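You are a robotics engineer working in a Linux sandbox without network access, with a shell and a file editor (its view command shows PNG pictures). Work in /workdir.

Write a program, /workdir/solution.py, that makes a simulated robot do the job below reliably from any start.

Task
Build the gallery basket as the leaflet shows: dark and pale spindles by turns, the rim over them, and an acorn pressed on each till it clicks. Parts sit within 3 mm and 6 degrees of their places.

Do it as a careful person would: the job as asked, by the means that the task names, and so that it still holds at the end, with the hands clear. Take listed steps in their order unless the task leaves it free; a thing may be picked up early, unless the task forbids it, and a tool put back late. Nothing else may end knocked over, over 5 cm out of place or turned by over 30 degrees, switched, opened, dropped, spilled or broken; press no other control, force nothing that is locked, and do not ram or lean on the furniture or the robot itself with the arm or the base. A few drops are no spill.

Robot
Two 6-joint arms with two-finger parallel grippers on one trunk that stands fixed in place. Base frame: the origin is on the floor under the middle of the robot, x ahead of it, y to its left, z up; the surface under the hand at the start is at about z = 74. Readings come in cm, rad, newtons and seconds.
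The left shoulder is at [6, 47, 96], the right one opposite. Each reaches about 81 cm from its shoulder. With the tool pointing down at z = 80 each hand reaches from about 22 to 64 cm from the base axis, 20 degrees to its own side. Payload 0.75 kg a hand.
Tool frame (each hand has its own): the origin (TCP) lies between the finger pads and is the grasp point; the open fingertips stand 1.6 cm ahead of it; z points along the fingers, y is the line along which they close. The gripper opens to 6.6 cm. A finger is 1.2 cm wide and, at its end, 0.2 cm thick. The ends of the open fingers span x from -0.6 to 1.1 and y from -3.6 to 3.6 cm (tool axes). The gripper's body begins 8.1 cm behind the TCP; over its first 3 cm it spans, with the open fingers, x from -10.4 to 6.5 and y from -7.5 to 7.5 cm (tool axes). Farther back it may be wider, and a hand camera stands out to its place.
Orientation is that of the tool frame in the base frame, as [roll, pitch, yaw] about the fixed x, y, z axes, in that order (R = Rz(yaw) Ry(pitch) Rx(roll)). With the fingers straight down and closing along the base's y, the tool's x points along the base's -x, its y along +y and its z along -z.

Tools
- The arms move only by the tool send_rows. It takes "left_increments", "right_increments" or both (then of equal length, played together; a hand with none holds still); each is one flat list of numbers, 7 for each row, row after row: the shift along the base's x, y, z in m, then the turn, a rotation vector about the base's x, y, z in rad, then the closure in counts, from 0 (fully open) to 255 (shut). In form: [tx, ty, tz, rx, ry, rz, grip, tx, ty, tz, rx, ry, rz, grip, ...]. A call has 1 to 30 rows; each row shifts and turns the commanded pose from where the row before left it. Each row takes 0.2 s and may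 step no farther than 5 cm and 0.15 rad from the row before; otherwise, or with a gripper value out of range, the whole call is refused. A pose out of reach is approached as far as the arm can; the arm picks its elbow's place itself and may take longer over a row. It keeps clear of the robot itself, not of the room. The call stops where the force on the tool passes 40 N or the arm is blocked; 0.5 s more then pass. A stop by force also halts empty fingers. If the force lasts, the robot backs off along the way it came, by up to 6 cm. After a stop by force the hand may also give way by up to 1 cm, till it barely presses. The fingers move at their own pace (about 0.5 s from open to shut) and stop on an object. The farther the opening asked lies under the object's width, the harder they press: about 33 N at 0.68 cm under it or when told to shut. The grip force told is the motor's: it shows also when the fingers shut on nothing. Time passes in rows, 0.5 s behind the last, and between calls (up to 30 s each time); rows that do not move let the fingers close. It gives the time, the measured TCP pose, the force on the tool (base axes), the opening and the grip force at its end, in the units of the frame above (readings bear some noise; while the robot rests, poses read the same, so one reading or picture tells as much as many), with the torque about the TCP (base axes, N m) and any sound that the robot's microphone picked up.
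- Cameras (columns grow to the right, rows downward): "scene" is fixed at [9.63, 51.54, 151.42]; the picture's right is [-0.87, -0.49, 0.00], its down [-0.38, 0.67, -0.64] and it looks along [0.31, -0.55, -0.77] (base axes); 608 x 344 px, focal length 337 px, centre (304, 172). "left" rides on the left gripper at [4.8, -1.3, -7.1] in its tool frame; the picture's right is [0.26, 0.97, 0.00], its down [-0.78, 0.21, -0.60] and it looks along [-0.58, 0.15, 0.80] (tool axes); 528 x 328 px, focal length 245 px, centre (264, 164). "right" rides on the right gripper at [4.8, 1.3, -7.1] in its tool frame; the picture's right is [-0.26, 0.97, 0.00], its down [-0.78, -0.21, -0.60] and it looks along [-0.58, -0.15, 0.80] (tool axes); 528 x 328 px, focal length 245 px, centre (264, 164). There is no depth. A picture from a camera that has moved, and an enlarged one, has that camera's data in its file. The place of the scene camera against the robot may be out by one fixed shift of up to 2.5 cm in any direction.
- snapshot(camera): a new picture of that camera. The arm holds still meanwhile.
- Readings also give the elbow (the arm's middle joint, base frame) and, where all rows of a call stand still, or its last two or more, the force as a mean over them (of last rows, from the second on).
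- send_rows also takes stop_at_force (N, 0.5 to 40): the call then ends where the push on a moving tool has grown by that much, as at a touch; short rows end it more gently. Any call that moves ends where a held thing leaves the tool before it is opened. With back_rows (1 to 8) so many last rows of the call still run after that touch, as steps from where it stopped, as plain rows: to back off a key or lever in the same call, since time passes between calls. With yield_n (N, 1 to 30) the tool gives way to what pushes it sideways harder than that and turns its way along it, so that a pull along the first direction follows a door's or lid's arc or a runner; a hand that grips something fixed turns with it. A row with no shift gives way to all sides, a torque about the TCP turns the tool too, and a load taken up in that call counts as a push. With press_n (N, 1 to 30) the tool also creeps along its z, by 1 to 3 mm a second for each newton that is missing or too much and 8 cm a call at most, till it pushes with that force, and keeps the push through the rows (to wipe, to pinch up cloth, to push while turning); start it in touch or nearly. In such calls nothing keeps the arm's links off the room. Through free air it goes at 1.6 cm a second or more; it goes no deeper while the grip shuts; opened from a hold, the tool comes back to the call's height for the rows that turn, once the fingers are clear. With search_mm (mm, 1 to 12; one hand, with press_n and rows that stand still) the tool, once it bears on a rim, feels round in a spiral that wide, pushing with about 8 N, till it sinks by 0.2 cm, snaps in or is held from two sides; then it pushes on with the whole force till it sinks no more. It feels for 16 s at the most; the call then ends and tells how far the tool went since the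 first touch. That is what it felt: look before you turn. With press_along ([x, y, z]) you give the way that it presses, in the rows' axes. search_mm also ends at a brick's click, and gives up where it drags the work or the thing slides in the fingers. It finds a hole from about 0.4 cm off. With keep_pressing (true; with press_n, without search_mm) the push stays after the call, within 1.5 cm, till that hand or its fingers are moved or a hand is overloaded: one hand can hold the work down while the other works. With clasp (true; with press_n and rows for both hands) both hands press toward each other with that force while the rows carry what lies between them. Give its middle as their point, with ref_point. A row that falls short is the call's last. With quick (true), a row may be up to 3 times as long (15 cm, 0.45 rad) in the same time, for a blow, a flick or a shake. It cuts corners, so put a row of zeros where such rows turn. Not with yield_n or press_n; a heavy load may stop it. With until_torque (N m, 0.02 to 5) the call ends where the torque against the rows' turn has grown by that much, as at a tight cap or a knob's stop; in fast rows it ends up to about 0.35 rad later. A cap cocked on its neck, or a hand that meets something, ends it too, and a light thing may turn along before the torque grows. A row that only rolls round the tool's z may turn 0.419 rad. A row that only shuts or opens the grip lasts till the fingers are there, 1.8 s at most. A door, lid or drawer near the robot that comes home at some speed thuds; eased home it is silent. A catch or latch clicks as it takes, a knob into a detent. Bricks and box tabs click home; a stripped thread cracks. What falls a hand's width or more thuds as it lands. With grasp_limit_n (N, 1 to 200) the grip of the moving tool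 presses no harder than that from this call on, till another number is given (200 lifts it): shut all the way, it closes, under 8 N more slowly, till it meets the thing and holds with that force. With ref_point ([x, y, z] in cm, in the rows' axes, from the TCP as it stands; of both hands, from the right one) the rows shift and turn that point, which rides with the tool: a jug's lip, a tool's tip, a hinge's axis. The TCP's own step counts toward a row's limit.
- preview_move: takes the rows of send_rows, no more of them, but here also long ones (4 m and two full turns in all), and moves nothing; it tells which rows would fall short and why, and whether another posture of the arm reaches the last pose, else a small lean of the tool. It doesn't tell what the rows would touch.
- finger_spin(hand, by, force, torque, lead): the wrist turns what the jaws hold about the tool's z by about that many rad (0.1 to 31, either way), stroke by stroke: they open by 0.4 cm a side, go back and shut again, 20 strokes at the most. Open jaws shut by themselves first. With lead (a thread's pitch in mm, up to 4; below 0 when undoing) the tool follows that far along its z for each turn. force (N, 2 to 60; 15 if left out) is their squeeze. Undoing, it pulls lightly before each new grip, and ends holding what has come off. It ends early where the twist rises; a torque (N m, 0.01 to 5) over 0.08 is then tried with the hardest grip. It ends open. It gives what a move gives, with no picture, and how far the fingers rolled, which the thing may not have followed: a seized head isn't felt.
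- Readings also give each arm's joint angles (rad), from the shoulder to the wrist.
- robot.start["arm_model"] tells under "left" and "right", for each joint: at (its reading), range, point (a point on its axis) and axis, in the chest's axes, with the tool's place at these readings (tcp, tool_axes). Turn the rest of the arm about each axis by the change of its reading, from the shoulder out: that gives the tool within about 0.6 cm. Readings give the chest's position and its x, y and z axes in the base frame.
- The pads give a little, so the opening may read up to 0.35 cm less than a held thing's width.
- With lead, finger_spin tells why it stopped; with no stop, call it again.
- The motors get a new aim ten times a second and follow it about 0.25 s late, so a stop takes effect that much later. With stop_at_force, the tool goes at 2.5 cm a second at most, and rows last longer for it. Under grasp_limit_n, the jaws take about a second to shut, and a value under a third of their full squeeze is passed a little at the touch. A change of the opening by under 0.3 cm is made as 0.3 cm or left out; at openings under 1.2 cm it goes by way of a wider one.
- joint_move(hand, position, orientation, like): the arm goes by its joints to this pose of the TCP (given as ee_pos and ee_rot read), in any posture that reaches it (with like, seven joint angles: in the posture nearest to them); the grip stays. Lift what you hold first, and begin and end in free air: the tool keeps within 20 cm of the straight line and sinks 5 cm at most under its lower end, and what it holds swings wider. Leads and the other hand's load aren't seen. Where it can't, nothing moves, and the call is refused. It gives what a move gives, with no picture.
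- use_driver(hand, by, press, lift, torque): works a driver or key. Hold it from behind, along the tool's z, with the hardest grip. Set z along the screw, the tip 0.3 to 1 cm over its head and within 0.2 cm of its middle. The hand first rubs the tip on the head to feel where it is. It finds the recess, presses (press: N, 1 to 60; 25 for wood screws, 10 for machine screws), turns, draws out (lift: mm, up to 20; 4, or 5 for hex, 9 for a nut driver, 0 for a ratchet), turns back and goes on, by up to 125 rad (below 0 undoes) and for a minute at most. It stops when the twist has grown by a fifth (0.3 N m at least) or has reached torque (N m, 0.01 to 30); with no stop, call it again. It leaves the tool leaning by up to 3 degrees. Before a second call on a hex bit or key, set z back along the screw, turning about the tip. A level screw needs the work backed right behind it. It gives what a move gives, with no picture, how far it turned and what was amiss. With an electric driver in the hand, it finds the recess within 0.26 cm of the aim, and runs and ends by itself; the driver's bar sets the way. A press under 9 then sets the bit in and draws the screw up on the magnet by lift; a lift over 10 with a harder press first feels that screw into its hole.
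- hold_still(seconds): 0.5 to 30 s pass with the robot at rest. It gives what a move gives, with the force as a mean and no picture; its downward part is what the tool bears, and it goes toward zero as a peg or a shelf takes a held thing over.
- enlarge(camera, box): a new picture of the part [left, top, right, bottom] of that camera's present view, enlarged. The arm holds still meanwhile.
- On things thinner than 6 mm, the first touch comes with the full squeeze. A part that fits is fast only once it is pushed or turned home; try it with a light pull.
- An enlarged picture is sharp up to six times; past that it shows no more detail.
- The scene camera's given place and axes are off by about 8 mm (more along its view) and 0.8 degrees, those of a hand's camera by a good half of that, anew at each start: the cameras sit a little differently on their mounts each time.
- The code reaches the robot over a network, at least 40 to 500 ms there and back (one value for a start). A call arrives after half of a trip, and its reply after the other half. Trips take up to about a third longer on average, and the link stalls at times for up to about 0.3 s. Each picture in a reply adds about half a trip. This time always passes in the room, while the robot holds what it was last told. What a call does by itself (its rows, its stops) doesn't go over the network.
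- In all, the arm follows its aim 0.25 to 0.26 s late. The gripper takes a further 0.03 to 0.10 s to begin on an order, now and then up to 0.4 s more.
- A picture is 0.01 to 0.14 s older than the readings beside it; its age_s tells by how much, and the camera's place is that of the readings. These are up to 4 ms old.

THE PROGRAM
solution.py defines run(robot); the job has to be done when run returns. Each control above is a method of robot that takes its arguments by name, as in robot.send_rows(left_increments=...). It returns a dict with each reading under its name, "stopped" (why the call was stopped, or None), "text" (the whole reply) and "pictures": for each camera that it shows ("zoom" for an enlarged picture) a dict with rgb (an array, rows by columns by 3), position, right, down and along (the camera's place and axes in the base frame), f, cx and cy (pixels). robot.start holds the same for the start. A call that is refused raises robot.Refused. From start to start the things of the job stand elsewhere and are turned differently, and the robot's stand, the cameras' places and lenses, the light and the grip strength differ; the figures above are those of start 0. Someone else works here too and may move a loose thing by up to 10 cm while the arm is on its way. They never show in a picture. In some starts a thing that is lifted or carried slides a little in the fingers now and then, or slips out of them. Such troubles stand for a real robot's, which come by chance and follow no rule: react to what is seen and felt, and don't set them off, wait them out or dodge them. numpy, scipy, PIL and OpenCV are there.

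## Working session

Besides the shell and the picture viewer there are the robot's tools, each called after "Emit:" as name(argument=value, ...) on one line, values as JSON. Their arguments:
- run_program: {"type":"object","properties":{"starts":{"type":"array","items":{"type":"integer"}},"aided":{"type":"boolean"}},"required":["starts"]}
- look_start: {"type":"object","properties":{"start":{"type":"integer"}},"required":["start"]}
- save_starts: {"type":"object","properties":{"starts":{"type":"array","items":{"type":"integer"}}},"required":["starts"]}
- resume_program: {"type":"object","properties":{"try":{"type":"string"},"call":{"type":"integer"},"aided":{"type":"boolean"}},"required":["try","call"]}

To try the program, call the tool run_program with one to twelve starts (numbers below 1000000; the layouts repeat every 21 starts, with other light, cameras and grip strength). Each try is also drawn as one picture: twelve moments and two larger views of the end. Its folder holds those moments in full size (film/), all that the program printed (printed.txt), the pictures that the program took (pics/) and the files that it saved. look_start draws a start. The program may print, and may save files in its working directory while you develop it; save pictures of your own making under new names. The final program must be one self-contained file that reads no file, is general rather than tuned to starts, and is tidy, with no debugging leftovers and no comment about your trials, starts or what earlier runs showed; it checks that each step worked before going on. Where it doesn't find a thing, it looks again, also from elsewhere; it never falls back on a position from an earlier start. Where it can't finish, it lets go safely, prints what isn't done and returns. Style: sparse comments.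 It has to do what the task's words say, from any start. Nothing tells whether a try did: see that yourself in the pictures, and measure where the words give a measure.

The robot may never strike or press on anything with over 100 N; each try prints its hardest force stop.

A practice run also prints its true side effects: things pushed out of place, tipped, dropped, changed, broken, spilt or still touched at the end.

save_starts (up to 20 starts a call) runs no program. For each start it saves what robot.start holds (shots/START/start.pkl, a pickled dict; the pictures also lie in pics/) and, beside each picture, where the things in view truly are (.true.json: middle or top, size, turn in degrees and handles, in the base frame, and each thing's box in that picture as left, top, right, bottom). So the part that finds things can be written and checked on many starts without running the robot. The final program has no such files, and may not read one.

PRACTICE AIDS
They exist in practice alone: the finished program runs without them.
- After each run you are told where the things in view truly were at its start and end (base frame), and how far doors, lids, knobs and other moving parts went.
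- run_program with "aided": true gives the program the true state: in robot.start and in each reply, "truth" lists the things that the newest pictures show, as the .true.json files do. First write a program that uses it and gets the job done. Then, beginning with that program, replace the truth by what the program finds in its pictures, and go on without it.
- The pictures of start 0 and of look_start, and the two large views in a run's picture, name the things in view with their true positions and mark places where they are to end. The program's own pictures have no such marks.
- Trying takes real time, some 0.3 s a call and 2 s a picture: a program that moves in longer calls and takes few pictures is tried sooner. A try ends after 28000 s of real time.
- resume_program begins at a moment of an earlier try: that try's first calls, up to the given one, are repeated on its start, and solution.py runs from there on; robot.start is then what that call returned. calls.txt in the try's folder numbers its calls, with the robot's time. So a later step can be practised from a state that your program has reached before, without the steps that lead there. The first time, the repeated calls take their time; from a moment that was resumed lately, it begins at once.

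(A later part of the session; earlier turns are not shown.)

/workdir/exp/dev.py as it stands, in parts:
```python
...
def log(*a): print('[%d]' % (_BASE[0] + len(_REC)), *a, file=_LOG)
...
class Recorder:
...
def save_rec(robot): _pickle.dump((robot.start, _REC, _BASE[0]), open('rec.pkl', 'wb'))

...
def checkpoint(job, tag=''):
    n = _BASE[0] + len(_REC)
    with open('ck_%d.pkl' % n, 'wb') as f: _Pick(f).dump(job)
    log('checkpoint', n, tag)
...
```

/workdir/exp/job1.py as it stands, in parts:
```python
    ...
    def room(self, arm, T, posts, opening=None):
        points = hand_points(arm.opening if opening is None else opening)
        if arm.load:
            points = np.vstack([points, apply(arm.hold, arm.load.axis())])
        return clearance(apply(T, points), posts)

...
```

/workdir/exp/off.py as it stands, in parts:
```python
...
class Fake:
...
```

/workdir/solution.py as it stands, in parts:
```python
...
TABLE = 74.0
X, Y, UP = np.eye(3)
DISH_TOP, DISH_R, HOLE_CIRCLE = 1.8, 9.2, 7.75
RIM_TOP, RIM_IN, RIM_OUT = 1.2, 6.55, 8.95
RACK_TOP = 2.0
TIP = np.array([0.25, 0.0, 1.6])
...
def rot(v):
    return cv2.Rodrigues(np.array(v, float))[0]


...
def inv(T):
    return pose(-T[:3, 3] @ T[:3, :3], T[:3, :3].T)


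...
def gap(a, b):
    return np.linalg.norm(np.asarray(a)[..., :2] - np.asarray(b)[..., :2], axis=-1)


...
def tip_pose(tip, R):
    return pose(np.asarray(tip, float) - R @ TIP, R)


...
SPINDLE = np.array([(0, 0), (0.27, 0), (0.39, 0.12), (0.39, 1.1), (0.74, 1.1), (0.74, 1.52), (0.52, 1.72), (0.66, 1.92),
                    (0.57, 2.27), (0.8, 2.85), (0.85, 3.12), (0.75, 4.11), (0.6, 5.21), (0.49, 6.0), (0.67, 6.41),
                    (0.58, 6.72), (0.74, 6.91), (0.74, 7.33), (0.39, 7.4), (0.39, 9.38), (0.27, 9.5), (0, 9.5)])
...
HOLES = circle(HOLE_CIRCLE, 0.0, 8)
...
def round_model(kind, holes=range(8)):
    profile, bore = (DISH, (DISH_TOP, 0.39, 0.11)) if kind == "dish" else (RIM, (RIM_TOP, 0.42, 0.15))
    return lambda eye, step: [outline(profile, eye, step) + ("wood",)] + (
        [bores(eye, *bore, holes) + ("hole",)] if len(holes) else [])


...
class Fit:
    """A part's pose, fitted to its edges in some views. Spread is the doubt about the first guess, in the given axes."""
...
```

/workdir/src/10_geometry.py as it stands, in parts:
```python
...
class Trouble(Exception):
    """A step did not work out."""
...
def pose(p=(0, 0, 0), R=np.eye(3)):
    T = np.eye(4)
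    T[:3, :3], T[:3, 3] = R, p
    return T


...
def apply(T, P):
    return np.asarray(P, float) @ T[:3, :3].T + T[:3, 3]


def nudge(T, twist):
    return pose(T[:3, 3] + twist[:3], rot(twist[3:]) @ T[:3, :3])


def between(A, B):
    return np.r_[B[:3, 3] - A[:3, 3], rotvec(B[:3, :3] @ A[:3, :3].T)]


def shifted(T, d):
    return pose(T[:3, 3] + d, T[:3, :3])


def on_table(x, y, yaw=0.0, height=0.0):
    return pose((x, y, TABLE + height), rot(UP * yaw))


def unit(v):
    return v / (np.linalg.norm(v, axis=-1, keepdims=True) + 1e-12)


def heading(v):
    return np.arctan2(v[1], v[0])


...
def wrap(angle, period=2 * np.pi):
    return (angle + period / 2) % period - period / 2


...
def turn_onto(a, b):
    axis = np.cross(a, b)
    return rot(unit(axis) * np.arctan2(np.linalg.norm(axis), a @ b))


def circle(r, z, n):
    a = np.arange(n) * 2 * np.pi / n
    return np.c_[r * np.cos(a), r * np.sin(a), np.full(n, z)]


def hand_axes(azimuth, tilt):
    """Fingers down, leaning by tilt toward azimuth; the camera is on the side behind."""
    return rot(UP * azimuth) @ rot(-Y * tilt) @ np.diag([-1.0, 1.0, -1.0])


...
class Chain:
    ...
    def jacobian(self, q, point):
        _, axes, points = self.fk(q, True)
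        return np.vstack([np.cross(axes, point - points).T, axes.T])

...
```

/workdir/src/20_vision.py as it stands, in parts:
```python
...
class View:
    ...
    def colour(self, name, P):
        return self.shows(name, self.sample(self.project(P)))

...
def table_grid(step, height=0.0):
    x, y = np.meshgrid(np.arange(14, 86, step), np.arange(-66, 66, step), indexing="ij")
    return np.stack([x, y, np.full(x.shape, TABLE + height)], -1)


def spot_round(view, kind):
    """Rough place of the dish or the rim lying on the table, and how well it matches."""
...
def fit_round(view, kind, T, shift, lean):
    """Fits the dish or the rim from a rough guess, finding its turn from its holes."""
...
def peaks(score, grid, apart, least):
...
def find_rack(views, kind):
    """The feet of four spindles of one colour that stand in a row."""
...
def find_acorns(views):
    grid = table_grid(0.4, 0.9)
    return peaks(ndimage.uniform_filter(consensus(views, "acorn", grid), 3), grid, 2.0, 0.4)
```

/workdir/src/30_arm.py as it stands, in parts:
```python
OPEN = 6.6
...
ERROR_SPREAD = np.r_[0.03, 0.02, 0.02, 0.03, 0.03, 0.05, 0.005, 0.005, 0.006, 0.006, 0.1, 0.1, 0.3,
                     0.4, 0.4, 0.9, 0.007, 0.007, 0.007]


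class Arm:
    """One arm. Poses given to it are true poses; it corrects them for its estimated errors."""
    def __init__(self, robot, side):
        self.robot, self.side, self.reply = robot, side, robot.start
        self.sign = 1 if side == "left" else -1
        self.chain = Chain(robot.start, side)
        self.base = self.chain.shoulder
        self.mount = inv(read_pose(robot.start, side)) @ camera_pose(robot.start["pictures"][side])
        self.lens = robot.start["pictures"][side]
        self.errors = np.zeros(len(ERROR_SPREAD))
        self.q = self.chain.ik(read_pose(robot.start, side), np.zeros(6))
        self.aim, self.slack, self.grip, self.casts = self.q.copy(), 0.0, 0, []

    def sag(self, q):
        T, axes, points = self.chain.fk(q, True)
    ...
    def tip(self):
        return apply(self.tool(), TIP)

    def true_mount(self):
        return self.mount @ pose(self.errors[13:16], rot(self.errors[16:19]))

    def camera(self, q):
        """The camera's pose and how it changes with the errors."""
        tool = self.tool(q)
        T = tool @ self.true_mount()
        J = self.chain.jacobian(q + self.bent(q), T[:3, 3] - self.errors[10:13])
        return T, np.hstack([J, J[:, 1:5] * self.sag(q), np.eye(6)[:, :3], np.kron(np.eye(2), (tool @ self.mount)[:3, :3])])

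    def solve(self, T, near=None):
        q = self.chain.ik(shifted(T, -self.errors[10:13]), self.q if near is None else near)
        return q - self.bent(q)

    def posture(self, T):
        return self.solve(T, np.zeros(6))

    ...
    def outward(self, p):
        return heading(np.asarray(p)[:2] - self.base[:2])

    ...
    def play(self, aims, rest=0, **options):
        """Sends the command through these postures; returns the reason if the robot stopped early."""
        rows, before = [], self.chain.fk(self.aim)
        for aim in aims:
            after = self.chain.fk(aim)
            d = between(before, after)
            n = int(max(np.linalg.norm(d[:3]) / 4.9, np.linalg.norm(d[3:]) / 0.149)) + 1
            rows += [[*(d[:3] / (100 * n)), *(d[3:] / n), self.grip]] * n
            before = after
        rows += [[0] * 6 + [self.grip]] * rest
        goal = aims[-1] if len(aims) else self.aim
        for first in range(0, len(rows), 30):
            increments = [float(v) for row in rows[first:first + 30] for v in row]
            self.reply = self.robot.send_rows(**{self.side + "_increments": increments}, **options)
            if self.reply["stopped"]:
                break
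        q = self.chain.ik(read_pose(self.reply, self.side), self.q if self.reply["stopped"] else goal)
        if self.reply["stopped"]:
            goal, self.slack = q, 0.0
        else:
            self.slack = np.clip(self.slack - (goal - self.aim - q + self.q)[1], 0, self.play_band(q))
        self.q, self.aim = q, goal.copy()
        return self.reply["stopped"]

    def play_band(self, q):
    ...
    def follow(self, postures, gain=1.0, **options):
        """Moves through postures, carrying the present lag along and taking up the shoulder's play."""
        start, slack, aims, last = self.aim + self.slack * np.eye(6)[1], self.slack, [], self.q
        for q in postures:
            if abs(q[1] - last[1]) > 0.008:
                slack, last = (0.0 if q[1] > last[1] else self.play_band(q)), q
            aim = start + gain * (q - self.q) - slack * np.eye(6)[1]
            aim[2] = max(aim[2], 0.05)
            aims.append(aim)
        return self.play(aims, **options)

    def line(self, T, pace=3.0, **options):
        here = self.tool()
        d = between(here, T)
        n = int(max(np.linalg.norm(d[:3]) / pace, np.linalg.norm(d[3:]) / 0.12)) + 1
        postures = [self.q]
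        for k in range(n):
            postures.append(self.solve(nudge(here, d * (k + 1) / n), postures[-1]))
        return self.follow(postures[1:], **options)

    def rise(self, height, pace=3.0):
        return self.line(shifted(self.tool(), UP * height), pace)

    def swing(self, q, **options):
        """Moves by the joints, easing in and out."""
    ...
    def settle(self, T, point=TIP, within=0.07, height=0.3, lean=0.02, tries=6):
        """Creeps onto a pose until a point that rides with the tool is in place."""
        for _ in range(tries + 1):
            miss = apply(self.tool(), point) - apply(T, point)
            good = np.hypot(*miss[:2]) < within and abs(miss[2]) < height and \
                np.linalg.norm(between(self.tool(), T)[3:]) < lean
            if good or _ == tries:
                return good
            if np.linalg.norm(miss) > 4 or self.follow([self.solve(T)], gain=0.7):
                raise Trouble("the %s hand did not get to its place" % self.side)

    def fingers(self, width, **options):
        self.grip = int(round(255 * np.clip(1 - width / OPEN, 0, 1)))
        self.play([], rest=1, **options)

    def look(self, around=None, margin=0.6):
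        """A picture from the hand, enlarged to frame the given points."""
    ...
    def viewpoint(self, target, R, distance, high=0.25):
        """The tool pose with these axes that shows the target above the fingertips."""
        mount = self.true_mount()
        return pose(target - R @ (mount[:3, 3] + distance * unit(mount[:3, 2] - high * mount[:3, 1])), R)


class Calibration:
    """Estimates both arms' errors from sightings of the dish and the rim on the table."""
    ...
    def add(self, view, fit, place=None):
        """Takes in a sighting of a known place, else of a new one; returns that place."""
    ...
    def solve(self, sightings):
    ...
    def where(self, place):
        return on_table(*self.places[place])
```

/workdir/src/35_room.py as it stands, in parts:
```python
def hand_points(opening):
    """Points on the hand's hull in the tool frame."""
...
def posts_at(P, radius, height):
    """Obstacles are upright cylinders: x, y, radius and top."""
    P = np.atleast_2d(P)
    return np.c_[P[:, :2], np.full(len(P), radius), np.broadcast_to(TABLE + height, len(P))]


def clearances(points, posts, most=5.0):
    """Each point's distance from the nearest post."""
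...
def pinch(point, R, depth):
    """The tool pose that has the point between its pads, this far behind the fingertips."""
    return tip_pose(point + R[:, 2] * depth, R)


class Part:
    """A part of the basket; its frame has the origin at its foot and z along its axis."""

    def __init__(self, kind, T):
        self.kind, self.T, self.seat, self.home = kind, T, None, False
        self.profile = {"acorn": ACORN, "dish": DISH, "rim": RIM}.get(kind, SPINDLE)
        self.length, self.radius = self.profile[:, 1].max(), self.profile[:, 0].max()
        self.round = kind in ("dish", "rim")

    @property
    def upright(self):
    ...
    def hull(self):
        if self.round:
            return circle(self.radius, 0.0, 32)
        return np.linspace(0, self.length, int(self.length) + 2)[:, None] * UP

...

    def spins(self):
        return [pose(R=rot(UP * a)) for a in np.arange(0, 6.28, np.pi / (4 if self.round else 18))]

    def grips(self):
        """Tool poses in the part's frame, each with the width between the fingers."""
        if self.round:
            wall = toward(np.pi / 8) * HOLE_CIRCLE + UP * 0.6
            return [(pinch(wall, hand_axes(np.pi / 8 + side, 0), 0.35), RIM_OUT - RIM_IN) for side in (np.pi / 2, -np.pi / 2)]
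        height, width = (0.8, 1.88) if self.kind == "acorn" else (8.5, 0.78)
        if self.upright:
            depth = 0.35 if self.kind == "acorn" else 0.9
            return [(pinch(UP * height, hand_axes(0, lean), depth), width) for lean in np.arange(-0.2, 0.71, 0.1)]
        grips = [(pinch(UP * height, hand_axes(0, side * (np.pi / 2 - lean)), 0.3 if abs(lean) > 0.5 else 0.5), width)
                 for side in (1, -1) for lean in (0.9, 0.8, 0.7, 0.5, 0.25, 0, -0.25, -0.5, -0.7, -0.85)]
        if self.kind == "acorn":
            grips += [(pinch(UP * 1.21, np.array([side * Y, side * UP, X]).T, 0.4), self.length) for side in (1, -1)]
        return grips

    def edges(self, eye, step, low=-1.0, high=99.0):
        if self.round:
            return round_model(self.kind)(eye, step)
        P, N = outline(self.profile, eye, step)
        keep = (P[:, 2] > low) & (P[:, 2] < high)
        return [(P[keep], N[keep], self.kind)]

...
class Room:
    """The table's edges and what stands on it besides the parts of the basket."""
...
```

```bash
cd /workdir; python3 - <<'E'
s=open('src/30_arm.py').read()
s=s.replace('''                     0.4, 0.4, 0.9, 0.007, 0.007, 0.007]
''','''                     0.4, 0.4, 0.9, 0.007, 0.007, 0.007]
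JOINT_STIFFNESS = np.array([4300, 26000, 22000, 1000, 3700, 1000])  # N cm per rad
''')
s=s.replace('''        self.aim, self.slack, self.grip, self.casts = self.q.copy(), 0.0, 0, []
''','''        self.aim, self.slack, self.grip, self.casts = self.q.copy(), 0.0, 0, []
        self.load, self.hold, self.width, self.parked = None, None, 0.0, False
''')
s=s.replace('''        self.q, self.aim = q, goal.copy()
        return self.reply["stopped"]
''','''        self.q, self.aim, self.parked = q, goal.copy(), False
        if self.reply["stopped"]:
            raise Trouble("the %s arm was stopped: %s" % (self.side, self.reply["stopped"]))
''')
s=s.replace('''"""Sends the command through these postures; returns the reason if the robot stopped early."""''','''"""Sends the command through these postures."""''')
s=s.replace("return self.play(aims, **options)","self.play(aims, **options)").replace("return self.follow(","self.follow(").replace("return self.line(","self.line(")
s=s.replace('''            if np.linalg.norm(miss) > 4 or self.follow([self.solve(T)], gain=0.7):
                raise Trouble("the %s hand did not get to its place" % self.side)
''','''            if np.linalg.norm(miss) > 4:
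                raise Trouble("the %s hand did not get to its place" % self.side)
            self.follow([self.solve(T)], gain=0.7)

    def lower(self, T, point, give=0.55):
        """Goes down onto a pose in short steps until it is there or blocked; returns the height left."""
        goal, lag = apply(T, point)[2], 0.0
        left = apply(self.tool(), point)[2] - goal
        while left > 0.1 and lag < give:
            aim = max(left - 0.5, 0)
            self.follow([self.solve(shifted(T, UP * aim))], rest=1)
            left = apply(self.tool(), point)[2] - goal
            lag = max(lag + left - aim, 0)
            log('   lower', apply(self.tool(), point) - apply(T, point), 'lag %.2f' % lag)
        return left

    def push(self, force):
        """The change of the joints' command that presses the fingertips straight down."""
        return self.chain.jacobian(self.q, self.tip())[2] * -force / JOINT_STIFFNESS
''')
open('src/30_arm.py','w').write(s)
E
cat > src/40_hands.py <<'E'


class Bench:
    """What is known about the table, and how to look at, take and put down parts on it."""

    def __init__(self, robot):
        self.arms = self.left, self.right = Arm(robot, "left"), Arm(robot, "right")
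        self.room, self.parts = None, []

    def posts(self, *without):
        return np.vstack([self.room.posts] + [part.posts() for part in self.parts if part not in without])

    def leeway(self, T, posts, opening, load=None):
        """Room to spare round a hand at this pose; the farther from the fingertips, the more is kept back."""
        points = hand_points(opening)
        kept = np.clip(0.15 + 0.12 * (TIP[2] - points[:, 2]), 0, 1.1)
        if load is not None:
            points, kept = np.vstack([points, load]), np.r_[kept, np.full(len(load), 0.9)]
        points = apply(T, points)
        return (np.minimum(clearances(points, posts), points[:, 2] - TABLE + 0.45 * (kept < 0.3)) - kept).min()

    def travel(self, arm, T, **options):
        """Goes to a pose by the joints, as high over things as is needed."""
        for other in self.arms:
            if other is not arm and not other.parked:
                self.park(other)
        self.cross(arm, T, **options)

    def cross(self, arm, T, **options):
        start, goal, up = arm.q, arm.posture(T), np.zeros(6)
        if self.room:
            posts = self.posts(arm.load)
            load = apply(arm.hold, arm.load.hull()) if arm.load else None
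            ends = [self.leeway(arm.tool(q), posts, arm.opening, load) for q in (start, goal)]
            shares = np.linspace(0, 1, 17)[1:-1]
            wanted = np.minimum(1.8, np.minimum(ends[0] + 12 * shares, ends[1] + 12 * (1 - shares)) - 0.3)
            while up[1] > -0.5 and not all(
                    self.leeway(arm.tool(start + up + (goal - start) * u), posts, arm.opening, load) > least
                    for u, least in zip(shares, wanted)):
                up[1] -= 0.04
        if up[1]:
            arm.swing(start + up)
            arm.swing(goal + up)
        arm.swing(goal, **options)

    def park(self, arm):
        self.cross(arm, pose(arm.base * (1, 1, 0) + (27, 0, TABLE + 35), hand_axes(0, 0)))
        arm.parked = True

    def lookout(self, arm, target, distance, turn=0.0, tilt=-0.3, roll=0.0, lowest=16):
        """A pose near the one asked for from which the arm sees the target."""
        posts = self.posts() if self.room else None
        for k in range(25):
            R = hand_axes(arm.outward(target) + turn * 0.97 ** k, tilt + 0.05 * k) @ rot(UP * roll)
            for more in range(0, 20, 2):
                T = arm.viewpoint(target, R, distance + more, 0.2)
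                if T[2, 3] > TABLE + lowest and (posts is None or self.leeway(T, posts, OPEN) > 2):
                    if arm.comfort(T) > 0.1:
                        return T
                    break
        return None

    def peer(self, target, distance, lowest=6):
        """Brings the nearer hand's camera to look at a point, with nothing in between if it can."""
        posts, found = self.posts(), []
        for arm in self.arms:
            for turn in (0, 0.6, -0.6, 1.2, -1.2):
                T = self.lookout(arm, target, distance, turn, lowest=lowest) if gap(target, arm.base) < 78 else None
                if T is not None:
                    ray = unit((T @ arm.true_mount())[:3, 3] - target)
                    hidden = clearances(target + ray * np.arange(4, 16)[:, None], posts).min() < 1.2
                    found.append((2 * hidden + 0.01 * gap(target, arm.base) + 0.1 * abs(turn) - ray[2], arm, T))
                    if not hidden:
                        break
        if not found:
            raise Trouble("a part lies out of reach")
        _, arm, T = min(found, key=lambda option: option[0])
        if arm.grip:
            arm.fingers(OPEN)
        self.travel(arm, T, rest=1)
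        return arm

    def refit(self, part, view, shift):
        """Updates a resting part from a close picture; tells whether it is there."""
        if part.round:
            fit = part.fit([view], part.T, [shift, shift, 0.15, 0.005, 0.005, 0.05], shift)
        elif part.upright:
            hidden = 0 if part.kind == "acorn" else TENON + 0.1
            fit = part.fit([view], part.T, [shift, shift, 0.1, 0.02, 0.02, 1e-3], shift, low=hidden - 0.05)
        else:
            across = unit(np.cross(UP, part.T[:3, 2]))
            fit = part.fit([view], part.T, [shift, shift, 0.15, 1e-3, 0.03, 0.25], shift,
                           axes=np.array([part.T[:3, 2], across, np.cross(part.T[:3, 2], across)]).T)
        log('  refit', part.kind, between(part.T, fit.T), 'share %.2f n %d' % (fit.share, fit.count))
        if fit.share > 0.55 and fit.count > 25:
            part.T = fit.T
        return fit.share > 0.55 and fit.count > 25

    def examine(self, part):
        """Looks at a loose part from close by and finds how it lies."""
        arm = self.peer(part.middle, 19)
        view = arm.look(apply(part.T, part.hull()), 3.0)
        if part.kind == "acorn":
            patch = part.middle + np.dstack([*np.mgrid[-2.5:2.6:0.1, -2.5:2.6:0.1], np.zeros((51, 51))])
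            blobs = peaks(ndimage.uniform_filter(view.colour("acorn", patch), 15), patch, 2.0, 0.5)
            if not blobs:
                raise Trouble("an acorn is not where it was")
            middle = min(blobs, key=lambda blob: gap(blob[0], part.middle))[0]
            fits = [part.fit([view], pose(middle - UP * 0.94), [0.3, 0.3, 0.1, 0.01, 0.01, 1e-3], 0.3)]
            for yaw in np.arange(0, 6.28, np.pi / 6):
                R = rot(UP * yaw) @ rot(Y * np.pi / 2)
                fits.append(part.fit([view], pose(middle - R[:, 2], R), [0.3, 0.3, 0.1, 1e-3, 0.02, 0.3], 0.3,
                                     axes=rot(UP * yaw)))
            log('  examine', np.array([fit.share for fit in fits]))
            part.T = max(fits, key=lambda fit: fit.share).T
        if not self.refit(part, view, 0.8):
            raise Trouble("a part is not where it was")

    def easiest(self, arm, T, grip, spins, posts, opening, lift=3.0):
        """The cost and the tool pose of the easiest turn about its axis to grip a part that is at T."""
        options = []
        for spin in spins:
            tool = T @ spin @ grip
            if tool[2, 2] < -0.55 and abs(tool[2, 1]) < 0.4:
                q = arm.posture(tool)
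                comfort = min(arm.chain.comfort(q), arm.comfort(shifted(tool, UP * lift)))
                if comfort > 0:
                    options.append((1 + tool[2, 2] + 6 * tool[2, 1] ** 2 + 0.04 * abs(q[5]) + 0.1 * abs(q[3])
                                    + 1.5 * max(0.25 - comfort, 0), tool))
        best = (np.inf, None)
        for cost, tool in sorted(options, key=lambda option: option[0]):
            if cost > best[0]:
                break
            leeway = self.leeway(tool, posts, opening)
            if leeway > 0 and cost + max(0.5 - leeway, 0) < best[0]:
                best = (cost + max(0.5 - leeway, 0), tool)
        return best

    def plan(self, part, goals):
        """The easiest way to take a part to one of the poses that goals(arm) gives: arm, grip, width and goal."""
        posts, takes, best = self.posts(part), [], (np.inf, None)
        for arm in self.arms:
            if gap(part.T[:3, 3], arm.base) < 80:
                for grip, width in part.grips():
                    cost, tool = self.easiest(arm, part.T, grip, part.spins(), posts, width + 1.4)
                    takes += [(cost, arm, tool, width)] * (tool is not None)
        known = {}
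        for cost, arm, tool, width in sorted(takes, key=lambda take: take[0]):
            if cost > best[0]:
                break
            grip = inv(part.T) @ tool
            for goal in known.get(arm) or known.setdefault(arm, goals(arm)):
                more = self.easiest(arm, goal, grip, part.spins(), posts, width + 1.4)[0]
                if cost + more < best[0]:
                    best = (cost + more, (arm, grip, width, goal))
                if more < np.inf:
                    break
        log('plan', part.kind, part.T[:3, 3], part.T[:3, 2], 'cost %.2f' % best[0], best[1] and (best[1][0].side, (part.T @ best[1][1])[:3, 2], best[1][3][:3, 3]))
        return best[1]

    def take(self, arm, part, grip, width):
        """Picks a part up, looking at it twice on the way."""
        def at(height):
            T = part.T @ grip
            tips = apply(T, hand_points(width + 1.4))[:, 2].min() - TABLE
            return shifted(T, UP * (height + max(0.08 - tips, 0)))

        over = 1.5 if part.round or part.kind == "acorn" else 2.0
        arm.fingers(min(width + 3.0, OPEN))
        self.travel(arm, at(over + 3.0), rest=1)
        for shift in (0.8, 0.3):
            if not self.refit(part, arm.look(apply(part.T, part.hull()), 1.5), shift):
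                raise Trouble("a part is not where it was")
            if arm.comfort(at(0)) < -0.1:
                raise Trouble("a part lies out of reach")
            if shift > 0.5:
                arm.line(at(over + 0.7), 1.0)
                arm.settle(at(over + 0.5), within=0.25, height=0.4, lean=0.04)
        arm.fingers(width + 1.4)
        arm.line(at(0.7), 0.7)
        arm.settle(at(0.6), within=0.2, height=0.4, tries=2)
        arm.settle(at(0), within=0.15, height=0.15, tries=5)
        log('  at grip', between(at(0), arm.tool()))
        arm.grip = 255
        arm.play([], rest=4)
        log('  gripped', arm.opening, between(at(0), arm.tool()))
        if not -0.4 < arm.opening - width < 0.15:
            raise Trouble("the fingers did not close on the part as expected")
        arm.load, arm.hold, arm.width = part, inv(arm.tool()) @ part.T, arm.opening
        arm.hold[1, 3] = inv(grip)[1, 3] + (inv(grip)[1, :3] - arm.hold[1, :3]) @ apply(grip, TIP)
        arm.rise(3.5, 0.6)

    def feel(self, arm):
        """Finds how the part sits in the fingers now."""
        part = arm.load
        if arm.opening < arm.width - 0.45:
            raise Trouble("a part slipped out of the fingers")
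        T, axes = arm.tool() @ arm.hold, arm.tool()[:3, :3]
        pivot = apply(inv(arm.hold), TIP - UP * 0.5)
        view = arm.look(apply(T, part.hull()), 2.0)
        span = {} if part.round or part.kind == "acorn" else {"high": COLLAR}
        fits = []
        for turn in (0, 0.1, -0.1, 0.22, -0.22, 0.36, -0.36, 0.55, -0.55):
            guess = nudge(T @ pose(pivot), np.r_[0, 0, 0, axes[:, 1] * turn]) @ pose(-pivot)
            loose = 0.25 if fits else 0.1
            fits.append(part.fit([view], guess, [loose, 0.1, loose, 0.04, 0.1, 0.03], 0.6, pivot, axes, **span))
            if fits[-1].share > 0.75:
                break
        fit = max(fits, key=lambda fit: fit.share)
        log('  in hand', between(arm.hold, inv(arm.tool()) @ fit.T), 'shares', np.array([fit.share for fit in fits]), fit.count)
        if fit.share < 0.4:
            raise Trouble("the part in the fingers is not to be seen")
        arm.hold = inv(arm.tool()) @ fit.T

    def holding_at(self, arm, goal):
        """The tool pose nearest to the present one that has the held part at the goal, whatever its turn."""
        T = arm.tool() @ arm.hold
        R = turn_onto(T[:3, 2], goal[:3, 2]) @ T[:3, :3]
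        if arm.load.round:
            R = rot(UP * wrap(heading(goal[:3, 0]) - heading(R[:, 0]), np.pi / 4)) @ R
        return pose(goal[:3, 3], R) @ inv(arm.hold)

    def carry(self, arm, goal, height):
        """Brings the held part to this height over the goal."""
        part = arm.load
        tool = self.easiest(arm, goal, inv(arm.hold), part.spins(), self.posts(part), arm.width + 0.8)[1]
        if tool is None:
            raise Trouble("the part cannot be put in its place as it is held")
        self.travel(arm, shifted(tool, UP * height), rest=1)

    def release(self, arm, T):
        part, arm.load = arm.load, None
        part.T = T
        arm.fingers(arm.width + 1.3)
        arm.rise(3.5, 0.7)

    def enter(self, arm, aim, mouth):
        """Brings the held part down to its place, which aim(arm) finds, from the height where it first can touch."""
        foot = (UP * 0, arm.load)[0]
        for attempt in range(10):
            if attempt % 2 == 0:
                if attempt:
                    arm.rise(2.2, 1.0)
                self.feel(arm)
                goal = aim(arm)
                T, foot = self.holding_at(arm, goal), arm.hold[:3, 3]
                if arm.comfort(T) < -0.12:
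                    raise Trouble("the part cannot be put in its place as it is held")
                arm.line(shifted(T, UP * (mouth + 1.0)), 0.7)
            arm.settle(shifted(T, UP * (mouth + 0.4)), foot, within=0.08, height=0.2)
            log('  hover', apply(arm.tool(), foot) - goal[:3, 3] - UP * mouth)
            if arm.lower(shifted(T, UP * (mouth - 0.5)), foot) < 0.25:
                log('  entered', attempt)
                return T, goal
            log('  missed')
            arm.rise(0.9, 0.5)
        raise Trouble("the part would not go into its place")
E
cat > src/50_job.py <<'E'


SURVEY = ((32, 42), (50, 40), (64, 24), (48, 18), (32, 18), (34, -4), (56, -2))


class Job(Bench):
    def __init__(self, robot):
        super().__init__(robot)
        self.calibration = Calibration(self.arms)
        self.dish = self.rim = self.site = None

    def all_of(self, *kinds):
        return [part for part in self.parts if part.kind in kinds]

    def sight(self, view, places):
        """Uses the dish or the rim, where the picture shows them well, to calibrate the arm."""
        for kind in places:
            T, score = spot_round(view, kind)
            fit = fit_round(view, kind, T, 1.5, 0.05) if score > 0.3 else None
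            if fit and fit.share > 0.65 and fit.count > 120:
                places[kind] = self.calibration.add(view, fit, places[kind])

    def survey(self, places):
        views = []
        for arm in self.arms:
            if arm.grip:
                arm.fingers(OPEN)
            for x, y in SURVEY:
                T = self.lookout(arm, np.array([x, arm.sign * y, TABLE]), 42, lowest=27)
                if T is not None:
                    self.travel(arm, T, rest=1)
                    views.append(arm.look())
                    self.sight(views[-1], places)
        return views

    def calibrate(self, places, dish):
        for arm in sorted(self.arms, key=lambda arm: arm.parked):
            if arm.grip:
                arm.fingers(OPEN)
            for turn, tilt, roll, distance in ((0, -0.1, 1.5, 27), (0.7, 0.3, 0, 26), (0, 0.45, 0, 27), (-0.7, 0.3, 0, 26),
                                               (0, -0.1, -1.5, 26), (0, 0.5, -2.6, 25), (0, -0.3, 0, 24)):
                T = self.lookout(arm, dish[:3, 3] + UP * DISH_TOP, distance, turn, tilt, roll)
                if T is not None:
                    self.travel(arm, T, rest=1)
                    self.sight(arm.look(apply(dish, circle(DISH_R, 1, 16)), 2.5), places)

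    def begin(self):
        """Calibrates the arms and maps the table."""
        for arm in self.arms:
            arm.rise(max(0, TABLE + 32 - arm.tool()[2, 3]))
        places = {"dish": None, "rim": None}
        views = self.survey(places)
        if None in places.values():
            raise Trouble("the dish or the rim is not to be seen")
        self.calibrate(places, self.calibration.where(places["dish"]))
        for view in views:
            view.T, view.tool = view.arm.camera(view.q)[0], view.arm.tool(view.q)
            view.cast = np.median(view.arm.casts, 0)
        racks = [find_rack(views, kind) for kind in ("dark", "pale")]
        if any(rack is None for rack in racks):
            raise Trouble("a rack of spindles is not to be seen")
        self.parts = [Part(kind, self.calibration.where(place)) for kind, place in places.items()]
        self.dish, self.rim = self.parts
        for kind, rack in zip(("dark", "pale"), racks):
            self.parts += [Part(kind, pose(foot + UP * (RACK_TOP - TENON))) for foot in rack]
        self.parts += [Part("acorn", on_table(*p[:2])) for p, _ in find_acorns(views)[:8]]
        self.room = Room(views, racks, self.parts)
        self.site = self.choose_site()
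        log('begin', 'dish', self.dish.T[:3, 3], 'rim', self.rim.T[:3, 3], 'site', self.site, 'acorns', np.array([p.T[:2, 3] for p in self.all_of('acorn')]).round(1).tolist())

    def route(self, site):
        return np.linspace(self.dish.T[:3, 3], site, 12)

    def choose_site(self):
        """A place for the dish where both hands reach all its holes, with a free way to it."""
        posts, here = self.posts(self.dish, *self.all_of("acorn")), self.dish.T[:3, 3]
        sites = [here] + [np.array([x, y, TABLE]) for x in np.arange(11.5, 24) + self.room.front for y in range(-10, 11)]

        def cost(site):
            reach = max(gap(site, self.left.base) - 2, gap(site, self.right.base))
            way = clearances(self.route(site)[3:], posts, 15).min() - DISH_R if site is not here else 9
            return max(reach, 54) + 0.3 * max(self.room.front + 17 - site[0], 0) + 2 * (site is not here) \
                + 0.03 * gap(site, here) + 10 * max(1.5 - way, 0)
        return min(sites, key=cost)

    def spots(self, arm, part):
        """Free places on the table where this arm works well, the best first."""
        grid = table_grid(2.0).reshape(-1, 3)
        grid = grid[(grid[:, 0] > self.room.front + 4) & (grid[:, 1] < self.room.left - 5) & (gap(grid, arm.base) < 56)]
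        posts = np.vstack([self.posts(part), posts_at(self.route(self.site), DISH_R + 4, 11)])
        space = clearances(grid, posts, 9)
        score = 10 - 0.05 * abs(gap(grid, arm.base) - 40) - 0.01 * gap(grid, part.middle) + 0.15 * space \
            - 0.15 * np.maximum(self.room.front + 10 - grid[:, 0], 0) - 0.04 * np.maximum(abs(grid[:, 1]) - 30, 0)
        return [p for p, _ in peaks(score * (space > 3.5), grid, 6.0, 1.0)[:5]]

    def set_down(self, arm, goal):
        self.carry(arm, goal, 2.5)
        self.feel(arm)
        T = self.holding_at(arm, goal)
        arm.line(shifted(T, UP * 0.6), 0.7)
        arm.settle(shifted(T, UP * 0.5), within=0.3, tries=2)
        arm.lower(shifted(T, UP * 0.03), arm.hold[:3, 3], 0.3)
        self.release(arm, arm.tool() @ arm.hold)

    def move_acorn(self, acorn):
        """Stands an acorn on a free spot or, failing that, lays it down where it is easier to take."""
        def standing(arm):
            return [pose(p) for p in self.spots(arm, acorn)]

        def lying(arm):
            return [pose(p + UP * 0.94, rot(UP * (arm.outward(p) + np.pi + turn)) @ rot(Y * np.pi / 2))
                    for p in self.spots(arm, acorn)[:3] for turn in (0, 0.5, -0.5, 1.0, -1.0)]

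        way = self.plan(acorn, standing) or self.plan(acorn, lying)
        if not way:
            raise Trouble("an acorn cannot be taken where it lies")
        arm, grip, width, goal = way
        self.take(arm, acorn, grip, width)
        self.set_down(arm, goal)
        acorn.T = on_table(*acorn.middle[:2])

    def centre_dish(self):
        """Clears the way and draws the dish to its site with a fingertip in its hollow."""
        for acorn in self.all_of("acorn"):
            if gap(self.route(self.site), acorn.middle).min() < DISH_R + 2.5 or gap(self.site, acorn.middle) < DISH_R + 5:
                self.examine(acorn)
                self.move_acorn(acorn)
                return
        arm = self.peer(self.dish.middle, 26, 14)
        if not self.refit(self.dish, arm.look(apply(self.dish.T, self.dish.hull()), 2.5), 1.0):
            raise Trouble("the dish is not where it was")
        way, posts = unit((self.site - self.dish.T[:3, 3]) * (1, 1, 0)), self.posts(self.dish)
        start, end = (on_table(*p[:2], height=DISH_FLOOR + 0.25) for p in
                      (self.dish.T[:3, 3] + way * (RECESS_R - 2.5), self.site + way * (RECESS_R - 0.5)))
        cost, arm, first = min(((*self.easiest(arm, start, pinch(UP * 0.5 * lean, hand_axes(0, lean), 0), Part("acorn", start).spins(), posts, 0), arm)[::1] for arm in self.arms for lean in (0, 0.2, 0.4, 0.6)), key=lambda option: option[0])
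E
echo
```

```text
(no output)
```

```bash
cd /workdir; python3 - <<'E'
s=open('src/35_room.py').read()
a=s.index('    def spins(self):'); b=s.index('    def grips(self):')
s=s[:a]+s[b:]
s=s.replace('''        self.round = kind in ("dish", "rim")
''','''        self.round = kind in ("dish", "rim")
        self.spins, self.holes = spins(8 if self.round else 36), list(range(8))
''')
s=s.replace('''class Part:''','''def spins(n):
    return [pose(R=rot(UP * k * 2 * np.pi / n)) for k in range(n)]


class Part:''')
s=s.replace("return round_model(self.kind)(eye, step)","return round_model(self.kind, self.holes)(eye, step)")
open('src/35_room.py','w').write(s)
s=open('src/40_hands.py').read()
s=s.replace("part.spins()","part.spins").replace('''        foot = (UP * 0, arm.load)[0]
''','')
s=s.replace('''            fit = part.fit([view], part.T, [shift, shift, 0.15, 0.005, 0.005, 0.05], shift)
''','''            fit = part.fit([view], on_table(*part.T[:2, 3], heading(part.T[:3, 0])), [shift, shift, 0.2, 0.01, 0.01, 0.05], shift)
''')
s=s.replace('''        arm.hold[1, 3] = inv(grip)[1, 3] + (inv(grip)[1, :3] - arm.hold[1, :3]) @ apply(grip, TIP)
''','''        arm.hold[1, 3] -= apply(arm.hold @ grip, TIP)[1]
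''')
open('src/40_hands.py','w').write(s)
s=open('src/50_job.py').read()
a=s.index("        way, posts = unit((self.site")
s=s[:a]+'''        way, posts = unit((self.site - self.dish.T[:3, 3]) * (1, 1, 0)), self.posts(self.dish)
        ends = [on_table(*p[:2], height=DISH_FLOOR) for p in
                (self.dish.T[:3, 3] + way * (RECESS_R - 1.8), self.site + way * (RECESS_R - 1.0))]
        options = []
        for arm in self.arms:
            for lean in (0, 0.2, 0.4, 0.6):
                grip = tip_pose(UP * 0.5 * lean, hand_axes(0, lean))
                costs, poses = zip(*(self.easiest(arm, T, grip, spins(36), posts, 0) for T in ends))
                options.append((sum(costs), arm, poses))
        cost, arm, (first, last) = min(options, key=lambda option: option[0])
        if cost == np.inf:
            raise Trouble("the dish cannot be drawn nearer")
        arm.fingers(0)
        self.travel(arm, shifted(first, UP * 3), rest=1)
        arm.settle(shifted(first, UP * 1.5), within=0.25, height=0.5)
        floor = arm.lower(shifted(first, -UP * 0.6), TIP, 0.4) - 0.6
        log('tow', arm.side, 'floor', floor + DISH_FLOOR, first[:3, 2], last[:3, 2])
        here, count = arm.tool(), int(gap(first[:3, 3], last[:3, 3]) / 2.5) + 1
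        for k in range(count):
            arm.line(nudge(here, between(here, shifted(last, UP * floor)) * (k + 1) / count), 0.6)
            log('  towing', arm.tip(), arm.force)
        arm.line(shifted(arm.tool(), UP * 4 - way * 0.5), 1.0)
        self.dish.T = on_table(*self.site[:2], heading(self.dish.T[:3, 0]))
        places = {"dish": None}
        self.calibrate(places, self.dish.T)
        if places["dish"] is None:
            raise Trouble("the dish is not to be seen")
        self.dish.T = self.calibration.where(places["dish"])
        log('towed', self.dish.T[:3, 3], self.site)

    def place_of(self, kind, hole):
        """Where a part belongs on the dish."""
        height = DISH_TOP - TENON + {"rim": COLLAR, "acorn": COLLAR + RIM_TOP}.get(kind, 0)
        return self.dish.T @ pose(HOLES[hole] * (kind != "rim") + UP * height)

    def seated(self, *kinds):
        return [part for part in self.all_of(*kinds) if part.seat is not None]

    def find_basket(self, view, shift):
        """Updates the dish, and all that is built on it, from a picture."""
        built = [self.dish] + self.seated("dark", "pale", "rim", "acorn")
        frames = [inv(self.dish.T) @ part.T for part in built]

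        def model(eye, step):
            return [(apply(frame, P), N @ frame[:3, :3].T, kind) for part, frame in zip(built, frames)
                    for P, N, kind in part.edges(apply(inv(frame), eye), step, low=TENON * (part.profile is SPINDLE))]

        guess = on_table(*self.dish.T[:2, 3], heading(self.dish.T[:3, 0]))
        fit = Fit([view], model, guess, [shift, shift, 0.2, 0.01, 0.01, 0.05], shift)
        log('  basket', between(guess, fit.T), 'share %.2f n %d' % (fit.share, fit.count))
        if fit.share < 0.35 or fit.count < 50:
            raise Trouble("the basket is not where it was")
        for part, frame in zip(built, frames):
            part.T = fit.T @ frame

    def set_spindle(self, kind):
        taken = {part.seat: part.kind for part in self.seated("dark", "pale")}
        rings = apply(self.dish.T, HOLES)
        first = min(hole for hole in taken if taken[hole] == "dark") if taken else gap(rings, self.left.base).argmax()
        holes = [hole for hole in range((first + (kind == "pale")) % 2, 8, 2) if hole not in taken]

        def goals(arm):
            return [self.place_of(kind, hole) for hole in sorted(holes, key=lambda hole: -gap(rings[hole], arm.base))]

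        for spindle in self.all_of(kind):
            way = spindle.seat is None and self.plan(spindle, goals)
            if way:
                break
        else:
            raise Trouble("no %s spindle can be taken" % kind)
        arm, grip, width, goal = way
        hole = gap(rings, goal[:3, 3]).argmin()

        def aim(arm):
            self.find_basket(arm.look(), 1.0)
            return self.place_of(kind, hole)

        self.take(arm, spindle, grip, width)
        self.carry(arm, goal, TENON + 2.5)
        T, goal = self.enter(arm, aim, TENON)
        left = arm.lower(T, arm.hold[:3, 3])
        log('  seated', left)
        self.release(arm, goal)
        spindle.seat = hole
        self.dish.holes.remove(hole)

    def step(self):
        """Does the next piece of work; tells whether there was any."""
        if gap(self.dish.T[:3, 3], self.site) > 3:
            self.centre_dish()
        elif len(self.seated("dark")) < 4:
            self.set_spindle("dark")
        elif len(self.seated("pale")) < 4:
            self.set_spindle("pale")
        else:
            return False
        return True
'''
open('src/50_job.py','w').write(s)
E
cat > exp/r1.py <<'E'


def run(robot):
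    import traceback
    robot = Recorder(robot)
    job = Job(robot)
    try:
        job.begin()
        checkpoint(job, 'begun')
        while job.step():
            checkpoint(job, 't=%.0f' % max(a.reply['time'] for a in job.arms))
    except Exception as e:
        log(traceback.format_exc()); print('FAILED', repr(e))
    finally:
        save_rec(robot)
        _pickle.dump([a.errors for a in job.arms], open('errors.pkl', 'wb'))
E
cat > build.sh <<'E'
#!/bin/sh
cd /workdir; cat src/*.py exp/dev.py "$@" > solution.py; python3 -c "import ast;ast.parse(open('solution.py').read())"; python3 -m pyflakes solution.py 2>/dev/null | head
E
chmod +x build.sh; ./build.sh exp/r1.py
cat > exp/p1.py <<'E'
exec(open('/workdir/exp/off.py').read())
import time
for run in sys.argv[1:]:
    start, rec, arms, views = load(run)
    views = [v for v in views if not v.zoom]
    job = Job(Fake(start)); job.arms = job.left, job.right = arms['left'], arms['right']
    racks = [find_rack(views, k) for k in ('dark', 'pale')]
    job.parts = [Part(k, max((spot_round(v, k) for v in views), key=lambda a: a[1])[0]) for k in ('dish', 'rim')]
    job.dish, job.rim = job.parts
    for kind, rack in zip(("dark", "pale"), racks): job.parts += [Part(kind, pose(foot + UP * 0.9)) for foot in rack]
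    job.parts += [Part("acorn", on_table(*p[:2])) for p, _ in find_acorns(views)[:8]]
    job.room = Room(views, racks, job.parts); t = time.time(); job.site = job.choose_site()
    print(run, job.dish.T[:3, 3], job.site, time.time() - t, job.spots(job.right, job.parts[-1]))
    job.dish.T = on_table(*job.site[:2])
    for p in job.parts[2:10:3]:
        t = time.time(); job.plan(p, lambda arm: [job.place_of('dark', h) for h in np.argsort(-gap(apply(job.dish.T, HOLES), arm.base))]); print('   %.1f s' % (time.time() - t))
E
python3 exp/p1.py runs/011_start{1,4,10}
```

```text
rack dark [0.94 0.87 0.83 0.85] [ 53.     0.5   54.91 -14.38]
rack pale [0.83 0.61 0.61 0.67] [62.   39.5  61.51 24.51]
runs/011_start1 [45.5 18.  74. ] [36.5 -1.  74. ] 0.031630754470825195 [array([ 40., -26.,  74.]), array([ 42., -32.,  74.]), array([ 34., -24.,  74.]), array([ 48., -30.,  74.]), array([ 46., -24.,  74.])]
plan dark [53.   0.5 74.9] [0. 0. 1.] cost 0.24 ('left', array([ 0.25, -0.3 , -0.92]), array([41.98, -6.48, 74.7 ]))
   0.3 s
plan dark [ 54.91 -14.38  74.9 ] [0. 0. 1.] cost 0.05 ('right', array([ 0.09,  0.05, -1.  ]), array([44.25, -1.  , 74.7 ]))
   0.3 s
plan pale [61.68 29.51 74.9 ] [0. 0. 1.] cost 0.02 ('left', array([ 0.09, -0.03, -1.  ]), array([31.02, -6.48, 74.7 ]))
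   0.2 s
rack dark [0.84 0.88 0.87 0.89] [ 60.   -21.5   61.06  -6.54]
rack pale [0.61 0.62 0.62 0.74] [57.5  36.5  63.45 22.73]
runs/011_start4 [49.5  7.  74. ] [37.5 -1.  74. ] 0.026565074920654297 [array([ 40., -26.,  74.]), array([ 46., -24.,  74.]), array([ 36., -20.,  74.]), array([ 36., -32.,  74.]), array([ 52., -30.,  74.])]
plan dark [ 60.  -21.5  74.9] [0. 0. 1.] cost 0.10 ('right', array([ 0.28,  0.1 , -0.96]), array([42.98,  4.48, 74.7 ]))
   0.2 s
plan dark [61.06 -6.54 74.9 ] [0. 0. 1.] cost 0.38 ('right', array([ 0.49,  0.28, -0.83]), array([42.98,  4.48, 74.7 ]))
   0.3 s
plan pale [61.46 27.32 74.9 ] [0. 0. 1.] cost 0.02 ('left', array([ 0.09, -0.03, -1.  ]), array([32.02, -6.48, 74.7 ]))
   0.2 s
rack dark [0.9  0.87 0.85 0.85] [ 50.5  -10.    52.71 -24.84]
rack pale [0.68 0.6  0.52 0.63] [61.5  24.   62.86 38.94]
runs/011_start10 [53.5  5.5 74. ] [41.5  1.  74. ] 0.024403095245361328 [array([ 40., -28.,  74.]), array([ 46., -42.,  74.]), array([ 38., -22.,  74.]), array([ 40., -40.,  74.]), array([ 56., -36.,  74.])]
plan dark [ 50.5 -10.   74.9] [0. 0. 1.] cost 0.01 ('right', array([ 0.08,  0.06, -1.  ]), array([46.98, -4.48, 74.7 ]))
   0.3 s
plan dark [ 52.71 -24.84  74.9 ] [0. 0. 1.] cost 0.01 ('right', array([ 0.09,  0.05, -1.  ]), array([46.98, -4.48, 74.7 ]))
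   0.3 s
plan pale [62.41 33.96 74.9 ] [0. 0. 1.] cost 0.06 ('left', array([ 0.2 , -0.03, -0.98]), array([36.02, -4.48, 74.7 ]))
   0.3 s
```

Emit:
run_program(starts=[4,7,10])

```text
start 4: the program ran to its end; ended at 330 s after 179 calls; force stops 0; side effects: basket spindle is still touched; picture: runs/017_start4/film.png
truly, at the start (base frame, cm): basket dish middle [49.0, 6.5, 74.9], turned -90.0 degrees; walnut spindle middle [60.7, -7.1, 79.6], turned 87.0 degrees; maple spindle middle [57.1, 35.9, 79.6], turned 114.0 degrees; walnut spindle middle [60.4, -12.1, 79.6], turned 87.0 degrees; maple spindle middle [59.1, 31.3, 79.6], turned 114.0 degrees; walnut spindle middle [60.2, -17.1, 79.6], turned 87.0 degrees; maple spindle middle [61.1, 26.7, 79.6], turned 114.0 degrees; walnut spindle middle [59.9, -22.1, 79.6], turned 87.0 degrees; maple spindle middle [63.1, 22.1, 79.6], turned 114.0 degrees; basket rim middle [41.3, 33.4, 74.6], turned 106.0 degrees; acorn finial middle [73.0, -24.0, 74.9], turned -78.0 degrees; acorn finial middle [64.2, 8.9, 74.9], turned 175.0 degrees; acorn finial middle [32.1, 14.6, 74.9], turned -136.0 degrees; acorn finial middle [45.2, 18.8, 74.9], turned 145.0 degrees; acorn finial middle [27.2, 14.6, 74.9], turned -171.0 degrees; acorn finial middle [35.5, -1.7, 74.9], turned -21.0 degrees
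truly, at the end (base frame, cm): basket dish middle [37.7, -0.2, 74.9], turned -89.0 degrees; walnut spindle middle [43.1, 5.4, 83.6], turned 99.0 degrees; maple spindle middle [57.1, 35.9, 79.6], turned 114.0 degrees; walnut spindle middle [60.3, -12.1, 79.6], turned 88.0 degrees; maple spindle middle [59.1, 31.3, 79.6], turned 114.0 degrees; walnut spindle middle [60.1, -17.1, 79.6], turned 88.0 degrees; maple spindle middle [61.1, 26.7, 79.6], turned 114.0 degrees; walnut spindle middle [59.9, -22.1, 79.6], turned 88.0 degrees; maple spindle middle [63.1, 22.1, 79.6], turned 114.0 degrees; basket rim middle [41.3, 33.4, 74.6], turned 106.0 degrees; acorn finial middle [73.0, -24.0, 74.9], turned -78.0 degrees; acorn finial middle [64.2, 8.9, 74.9], turned 175.0 degrees; acorn finial middle [32.1, 14.6, 74.9], turned -136.0 degrees; acorn finial middle [45.2, 18.8, 74.9], turned 145.0 degrees; acorn finial middle [27.2, 14.6, 74.9], turned -171.0 degrees; acorn finial middle [35.7, -20.0, 75.2], turned 100.0 degrees
FAILED Trouble('the basket is not where it was')

start 7: the program ran to its end; ended at 194 s after 107 calls; force stops 0; side effects: basket acorn is still touched; picture: runs/017_start7/film.png
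truly, at the start (base frame, cm): basket dish middle [41.8, 7.4, 74.9], turned -96.0 degrees; walnut spindle middle [56.8, -1.1, 79.6], turned 90.0 degrees; maple spindle middle [55.0, 37.7, 79.6], turned 87.0 degrees; walnut spindle middle [56.7, -6.1, 79.6], turned 90.0 degrees; maple spindle middle [54.8, 32.7, 79.6], turned 87.0 degrees; walnut spindle middle [56.7, -11.1, 79.6], turned 90.0 degrees; maple spindle middle [54.5, 27.7, 79.6], turned 87.0 degrees; walnut spindle middle [56.6, -16.1, 79.6], turned 90.0 degrees; maple spindle middle [54.2, 22.7, 79.6], turned 87.0 degrees; basket rim middle [30.0, 34.8, 74.6], turned 58.0 degrees; acorn finial middle [41.4, -29.2, 74.9], turned -58.0 degrees; acorn finial middle [46.9, -13.6, 74.9], turned -163.0 degrees; acorn finial middle [49.9, -23.0, 74.9], turned 37.0 degrees; acorn finial middle [34.6, -7.2, 74.9], turned 82.0 degrees; acorn finial middle [26.9, -12.8, 74.9], turned -172.0 degrees; acorn finial middle [29.1, -5.9, 74.9], turned 37.0 degrees
truly, at the end (base frame, cm): basket dish middle [41.8, 7.4, 74.9], turned -96.0 degrees; walnut spindle middle [56.8, -1.1, 79.6], turned 90.0 degrees; maple spindle middle [55.0, 37.7, 79.6], turned 87.0 degrees; walnut spindle middle [56.7, -6.1, 79.6], turned 90.0 degrees; maple spindle middle [54.8, 32.7, 79.6], turned 87.0 degrees; walnut spindle middle [56.7, -11.1, 79.6], turned 90.0 degrees; maple spindle middle [54.5, 27.7, 79.6], turned 87.0 degrees; walnut spindle middle [56.6, -16.1, 79.6], turned 90.0 degrees; maple spindle middle [54.2, 22.7, 79.6], turned 87.0 degrees; basket rim middle [30.0, 34.8, 74.6], turned 58.0 degrees; acorn finial middle [41.4, -29.2, 74.9], turned -58.0 degrees; acorn finial middle [46.9, -13.6, 74.9], turned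 -163.0 degrees; acorn finial middle [49.9, -23.0, 74.9], turned 37.0 degrees; acorn finial middle [38.7, 23.9, 78.2], turned -140.0 degrees; acorn finial middle [26.9, -12.8, 74.9], turned -172.0 degrees; acorn finial middle [29.1, -5.9, 74.9], turned 37.0 degrees
FAILED Trouble('the part in the fingers is not to be seen')

start 10: the program ran to its end; ended at 131 s after 69 calls; force stops 0; side effects: none; picture: runs/017_start10/film.png
truly, at the start (base frame, cm): basket dish middle [53.6, 6.0, 74.9], turned -90.0 degrees; walnut spindle middle [50.8, -9.5, 79.6], turned 99.0 degrees; maple spindle middle [62.6, 39.2, 79.6], turned 85.0 degrees; walnut spindle middle [51.6, -14.5, 79.6], turned 99.0 degrees; maple spindle middle [62.2, 34.2, 79.6], turned 85.0 degrees; walnut spindle middle [52.4, -19.4, 79.6], turned 99.0 degrees; maple spindle middle [61.8, 29.3, 79.6], turned 85.0 degrees; walnut spindle middle [53.2, -24.3, 79.6], turned 99.0 degrees; maple spindle middle [61.4, 24.3, 79.6], turned 85.0 degrees; basket rim middle [43.9, 36.3, 74.6], turned 168.0 degrees; acorn finial middle [66.6, 12.4, 74.9], turned 158.0 degrees; acorn finial middle [47.7, -32.9, 74.9], turned -33.0 degrees; acorn finial middle [67.0, -32.7, 74.9], turned 32.0 degrees; acorn finial middle [38.5, 10.4, 74.9], turned 156.0 degrees; acorn finial middle [40.6, -11.6, 74.9], turned 145.0 degrees; acorn finial middle [44.5, -18.8, 74.9], turned 133.0 degrees
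truly, at the end (base frame, cm): basket dish middle [53.6, 6.0, 74.9], turned -90.0 degrees; walnut spindle middle [50.8, -9.5, 79.6], turned 99.0 degrees; maple spindle middle [62.6, 39.2, 79.6], turned 85.0 degrees; walnut spindle middle [51.6, -14.5, 79.6], turned 99.0 degrees; maple spindle middle [62.2, 34.2, 79.6], turned 85.0 degrees; walnut spindle middle [52.4, -19.4, 79.6], turned 99.0 degrees; maple spindle middle [61.8, 29.3, 79.6], turned 85.0 degrees; walnut spindle middle [53.2, -24.3, 79.6], turned 99.0 degrees; maple spindle middle [61.4, 24.3, 79.6], turned 85.0 degrees; basket rim middle [43.9, 36.3, 74.6], turned 168.0 degrees; acorn finial middle [66.6, 12.4, 74.9], turned 158.0 degrees; acorn finial middle [47.7, -32.9, 74.9], turned -33.0 degrees; acorn finial middle [67.0, -32.7, 74.9], turned 32.0 degrees; acorn finial middle [38.5, 10.4, 74.9], turned 156.0 degrees; acorn finial middle [40.6, -11.6, 74.9], turned 145.0 degrees; acorn finial middle [44.5, -18.8, 74.9], turned 133.0 degrees
FAILED Trouble('a part is not where it was')
```

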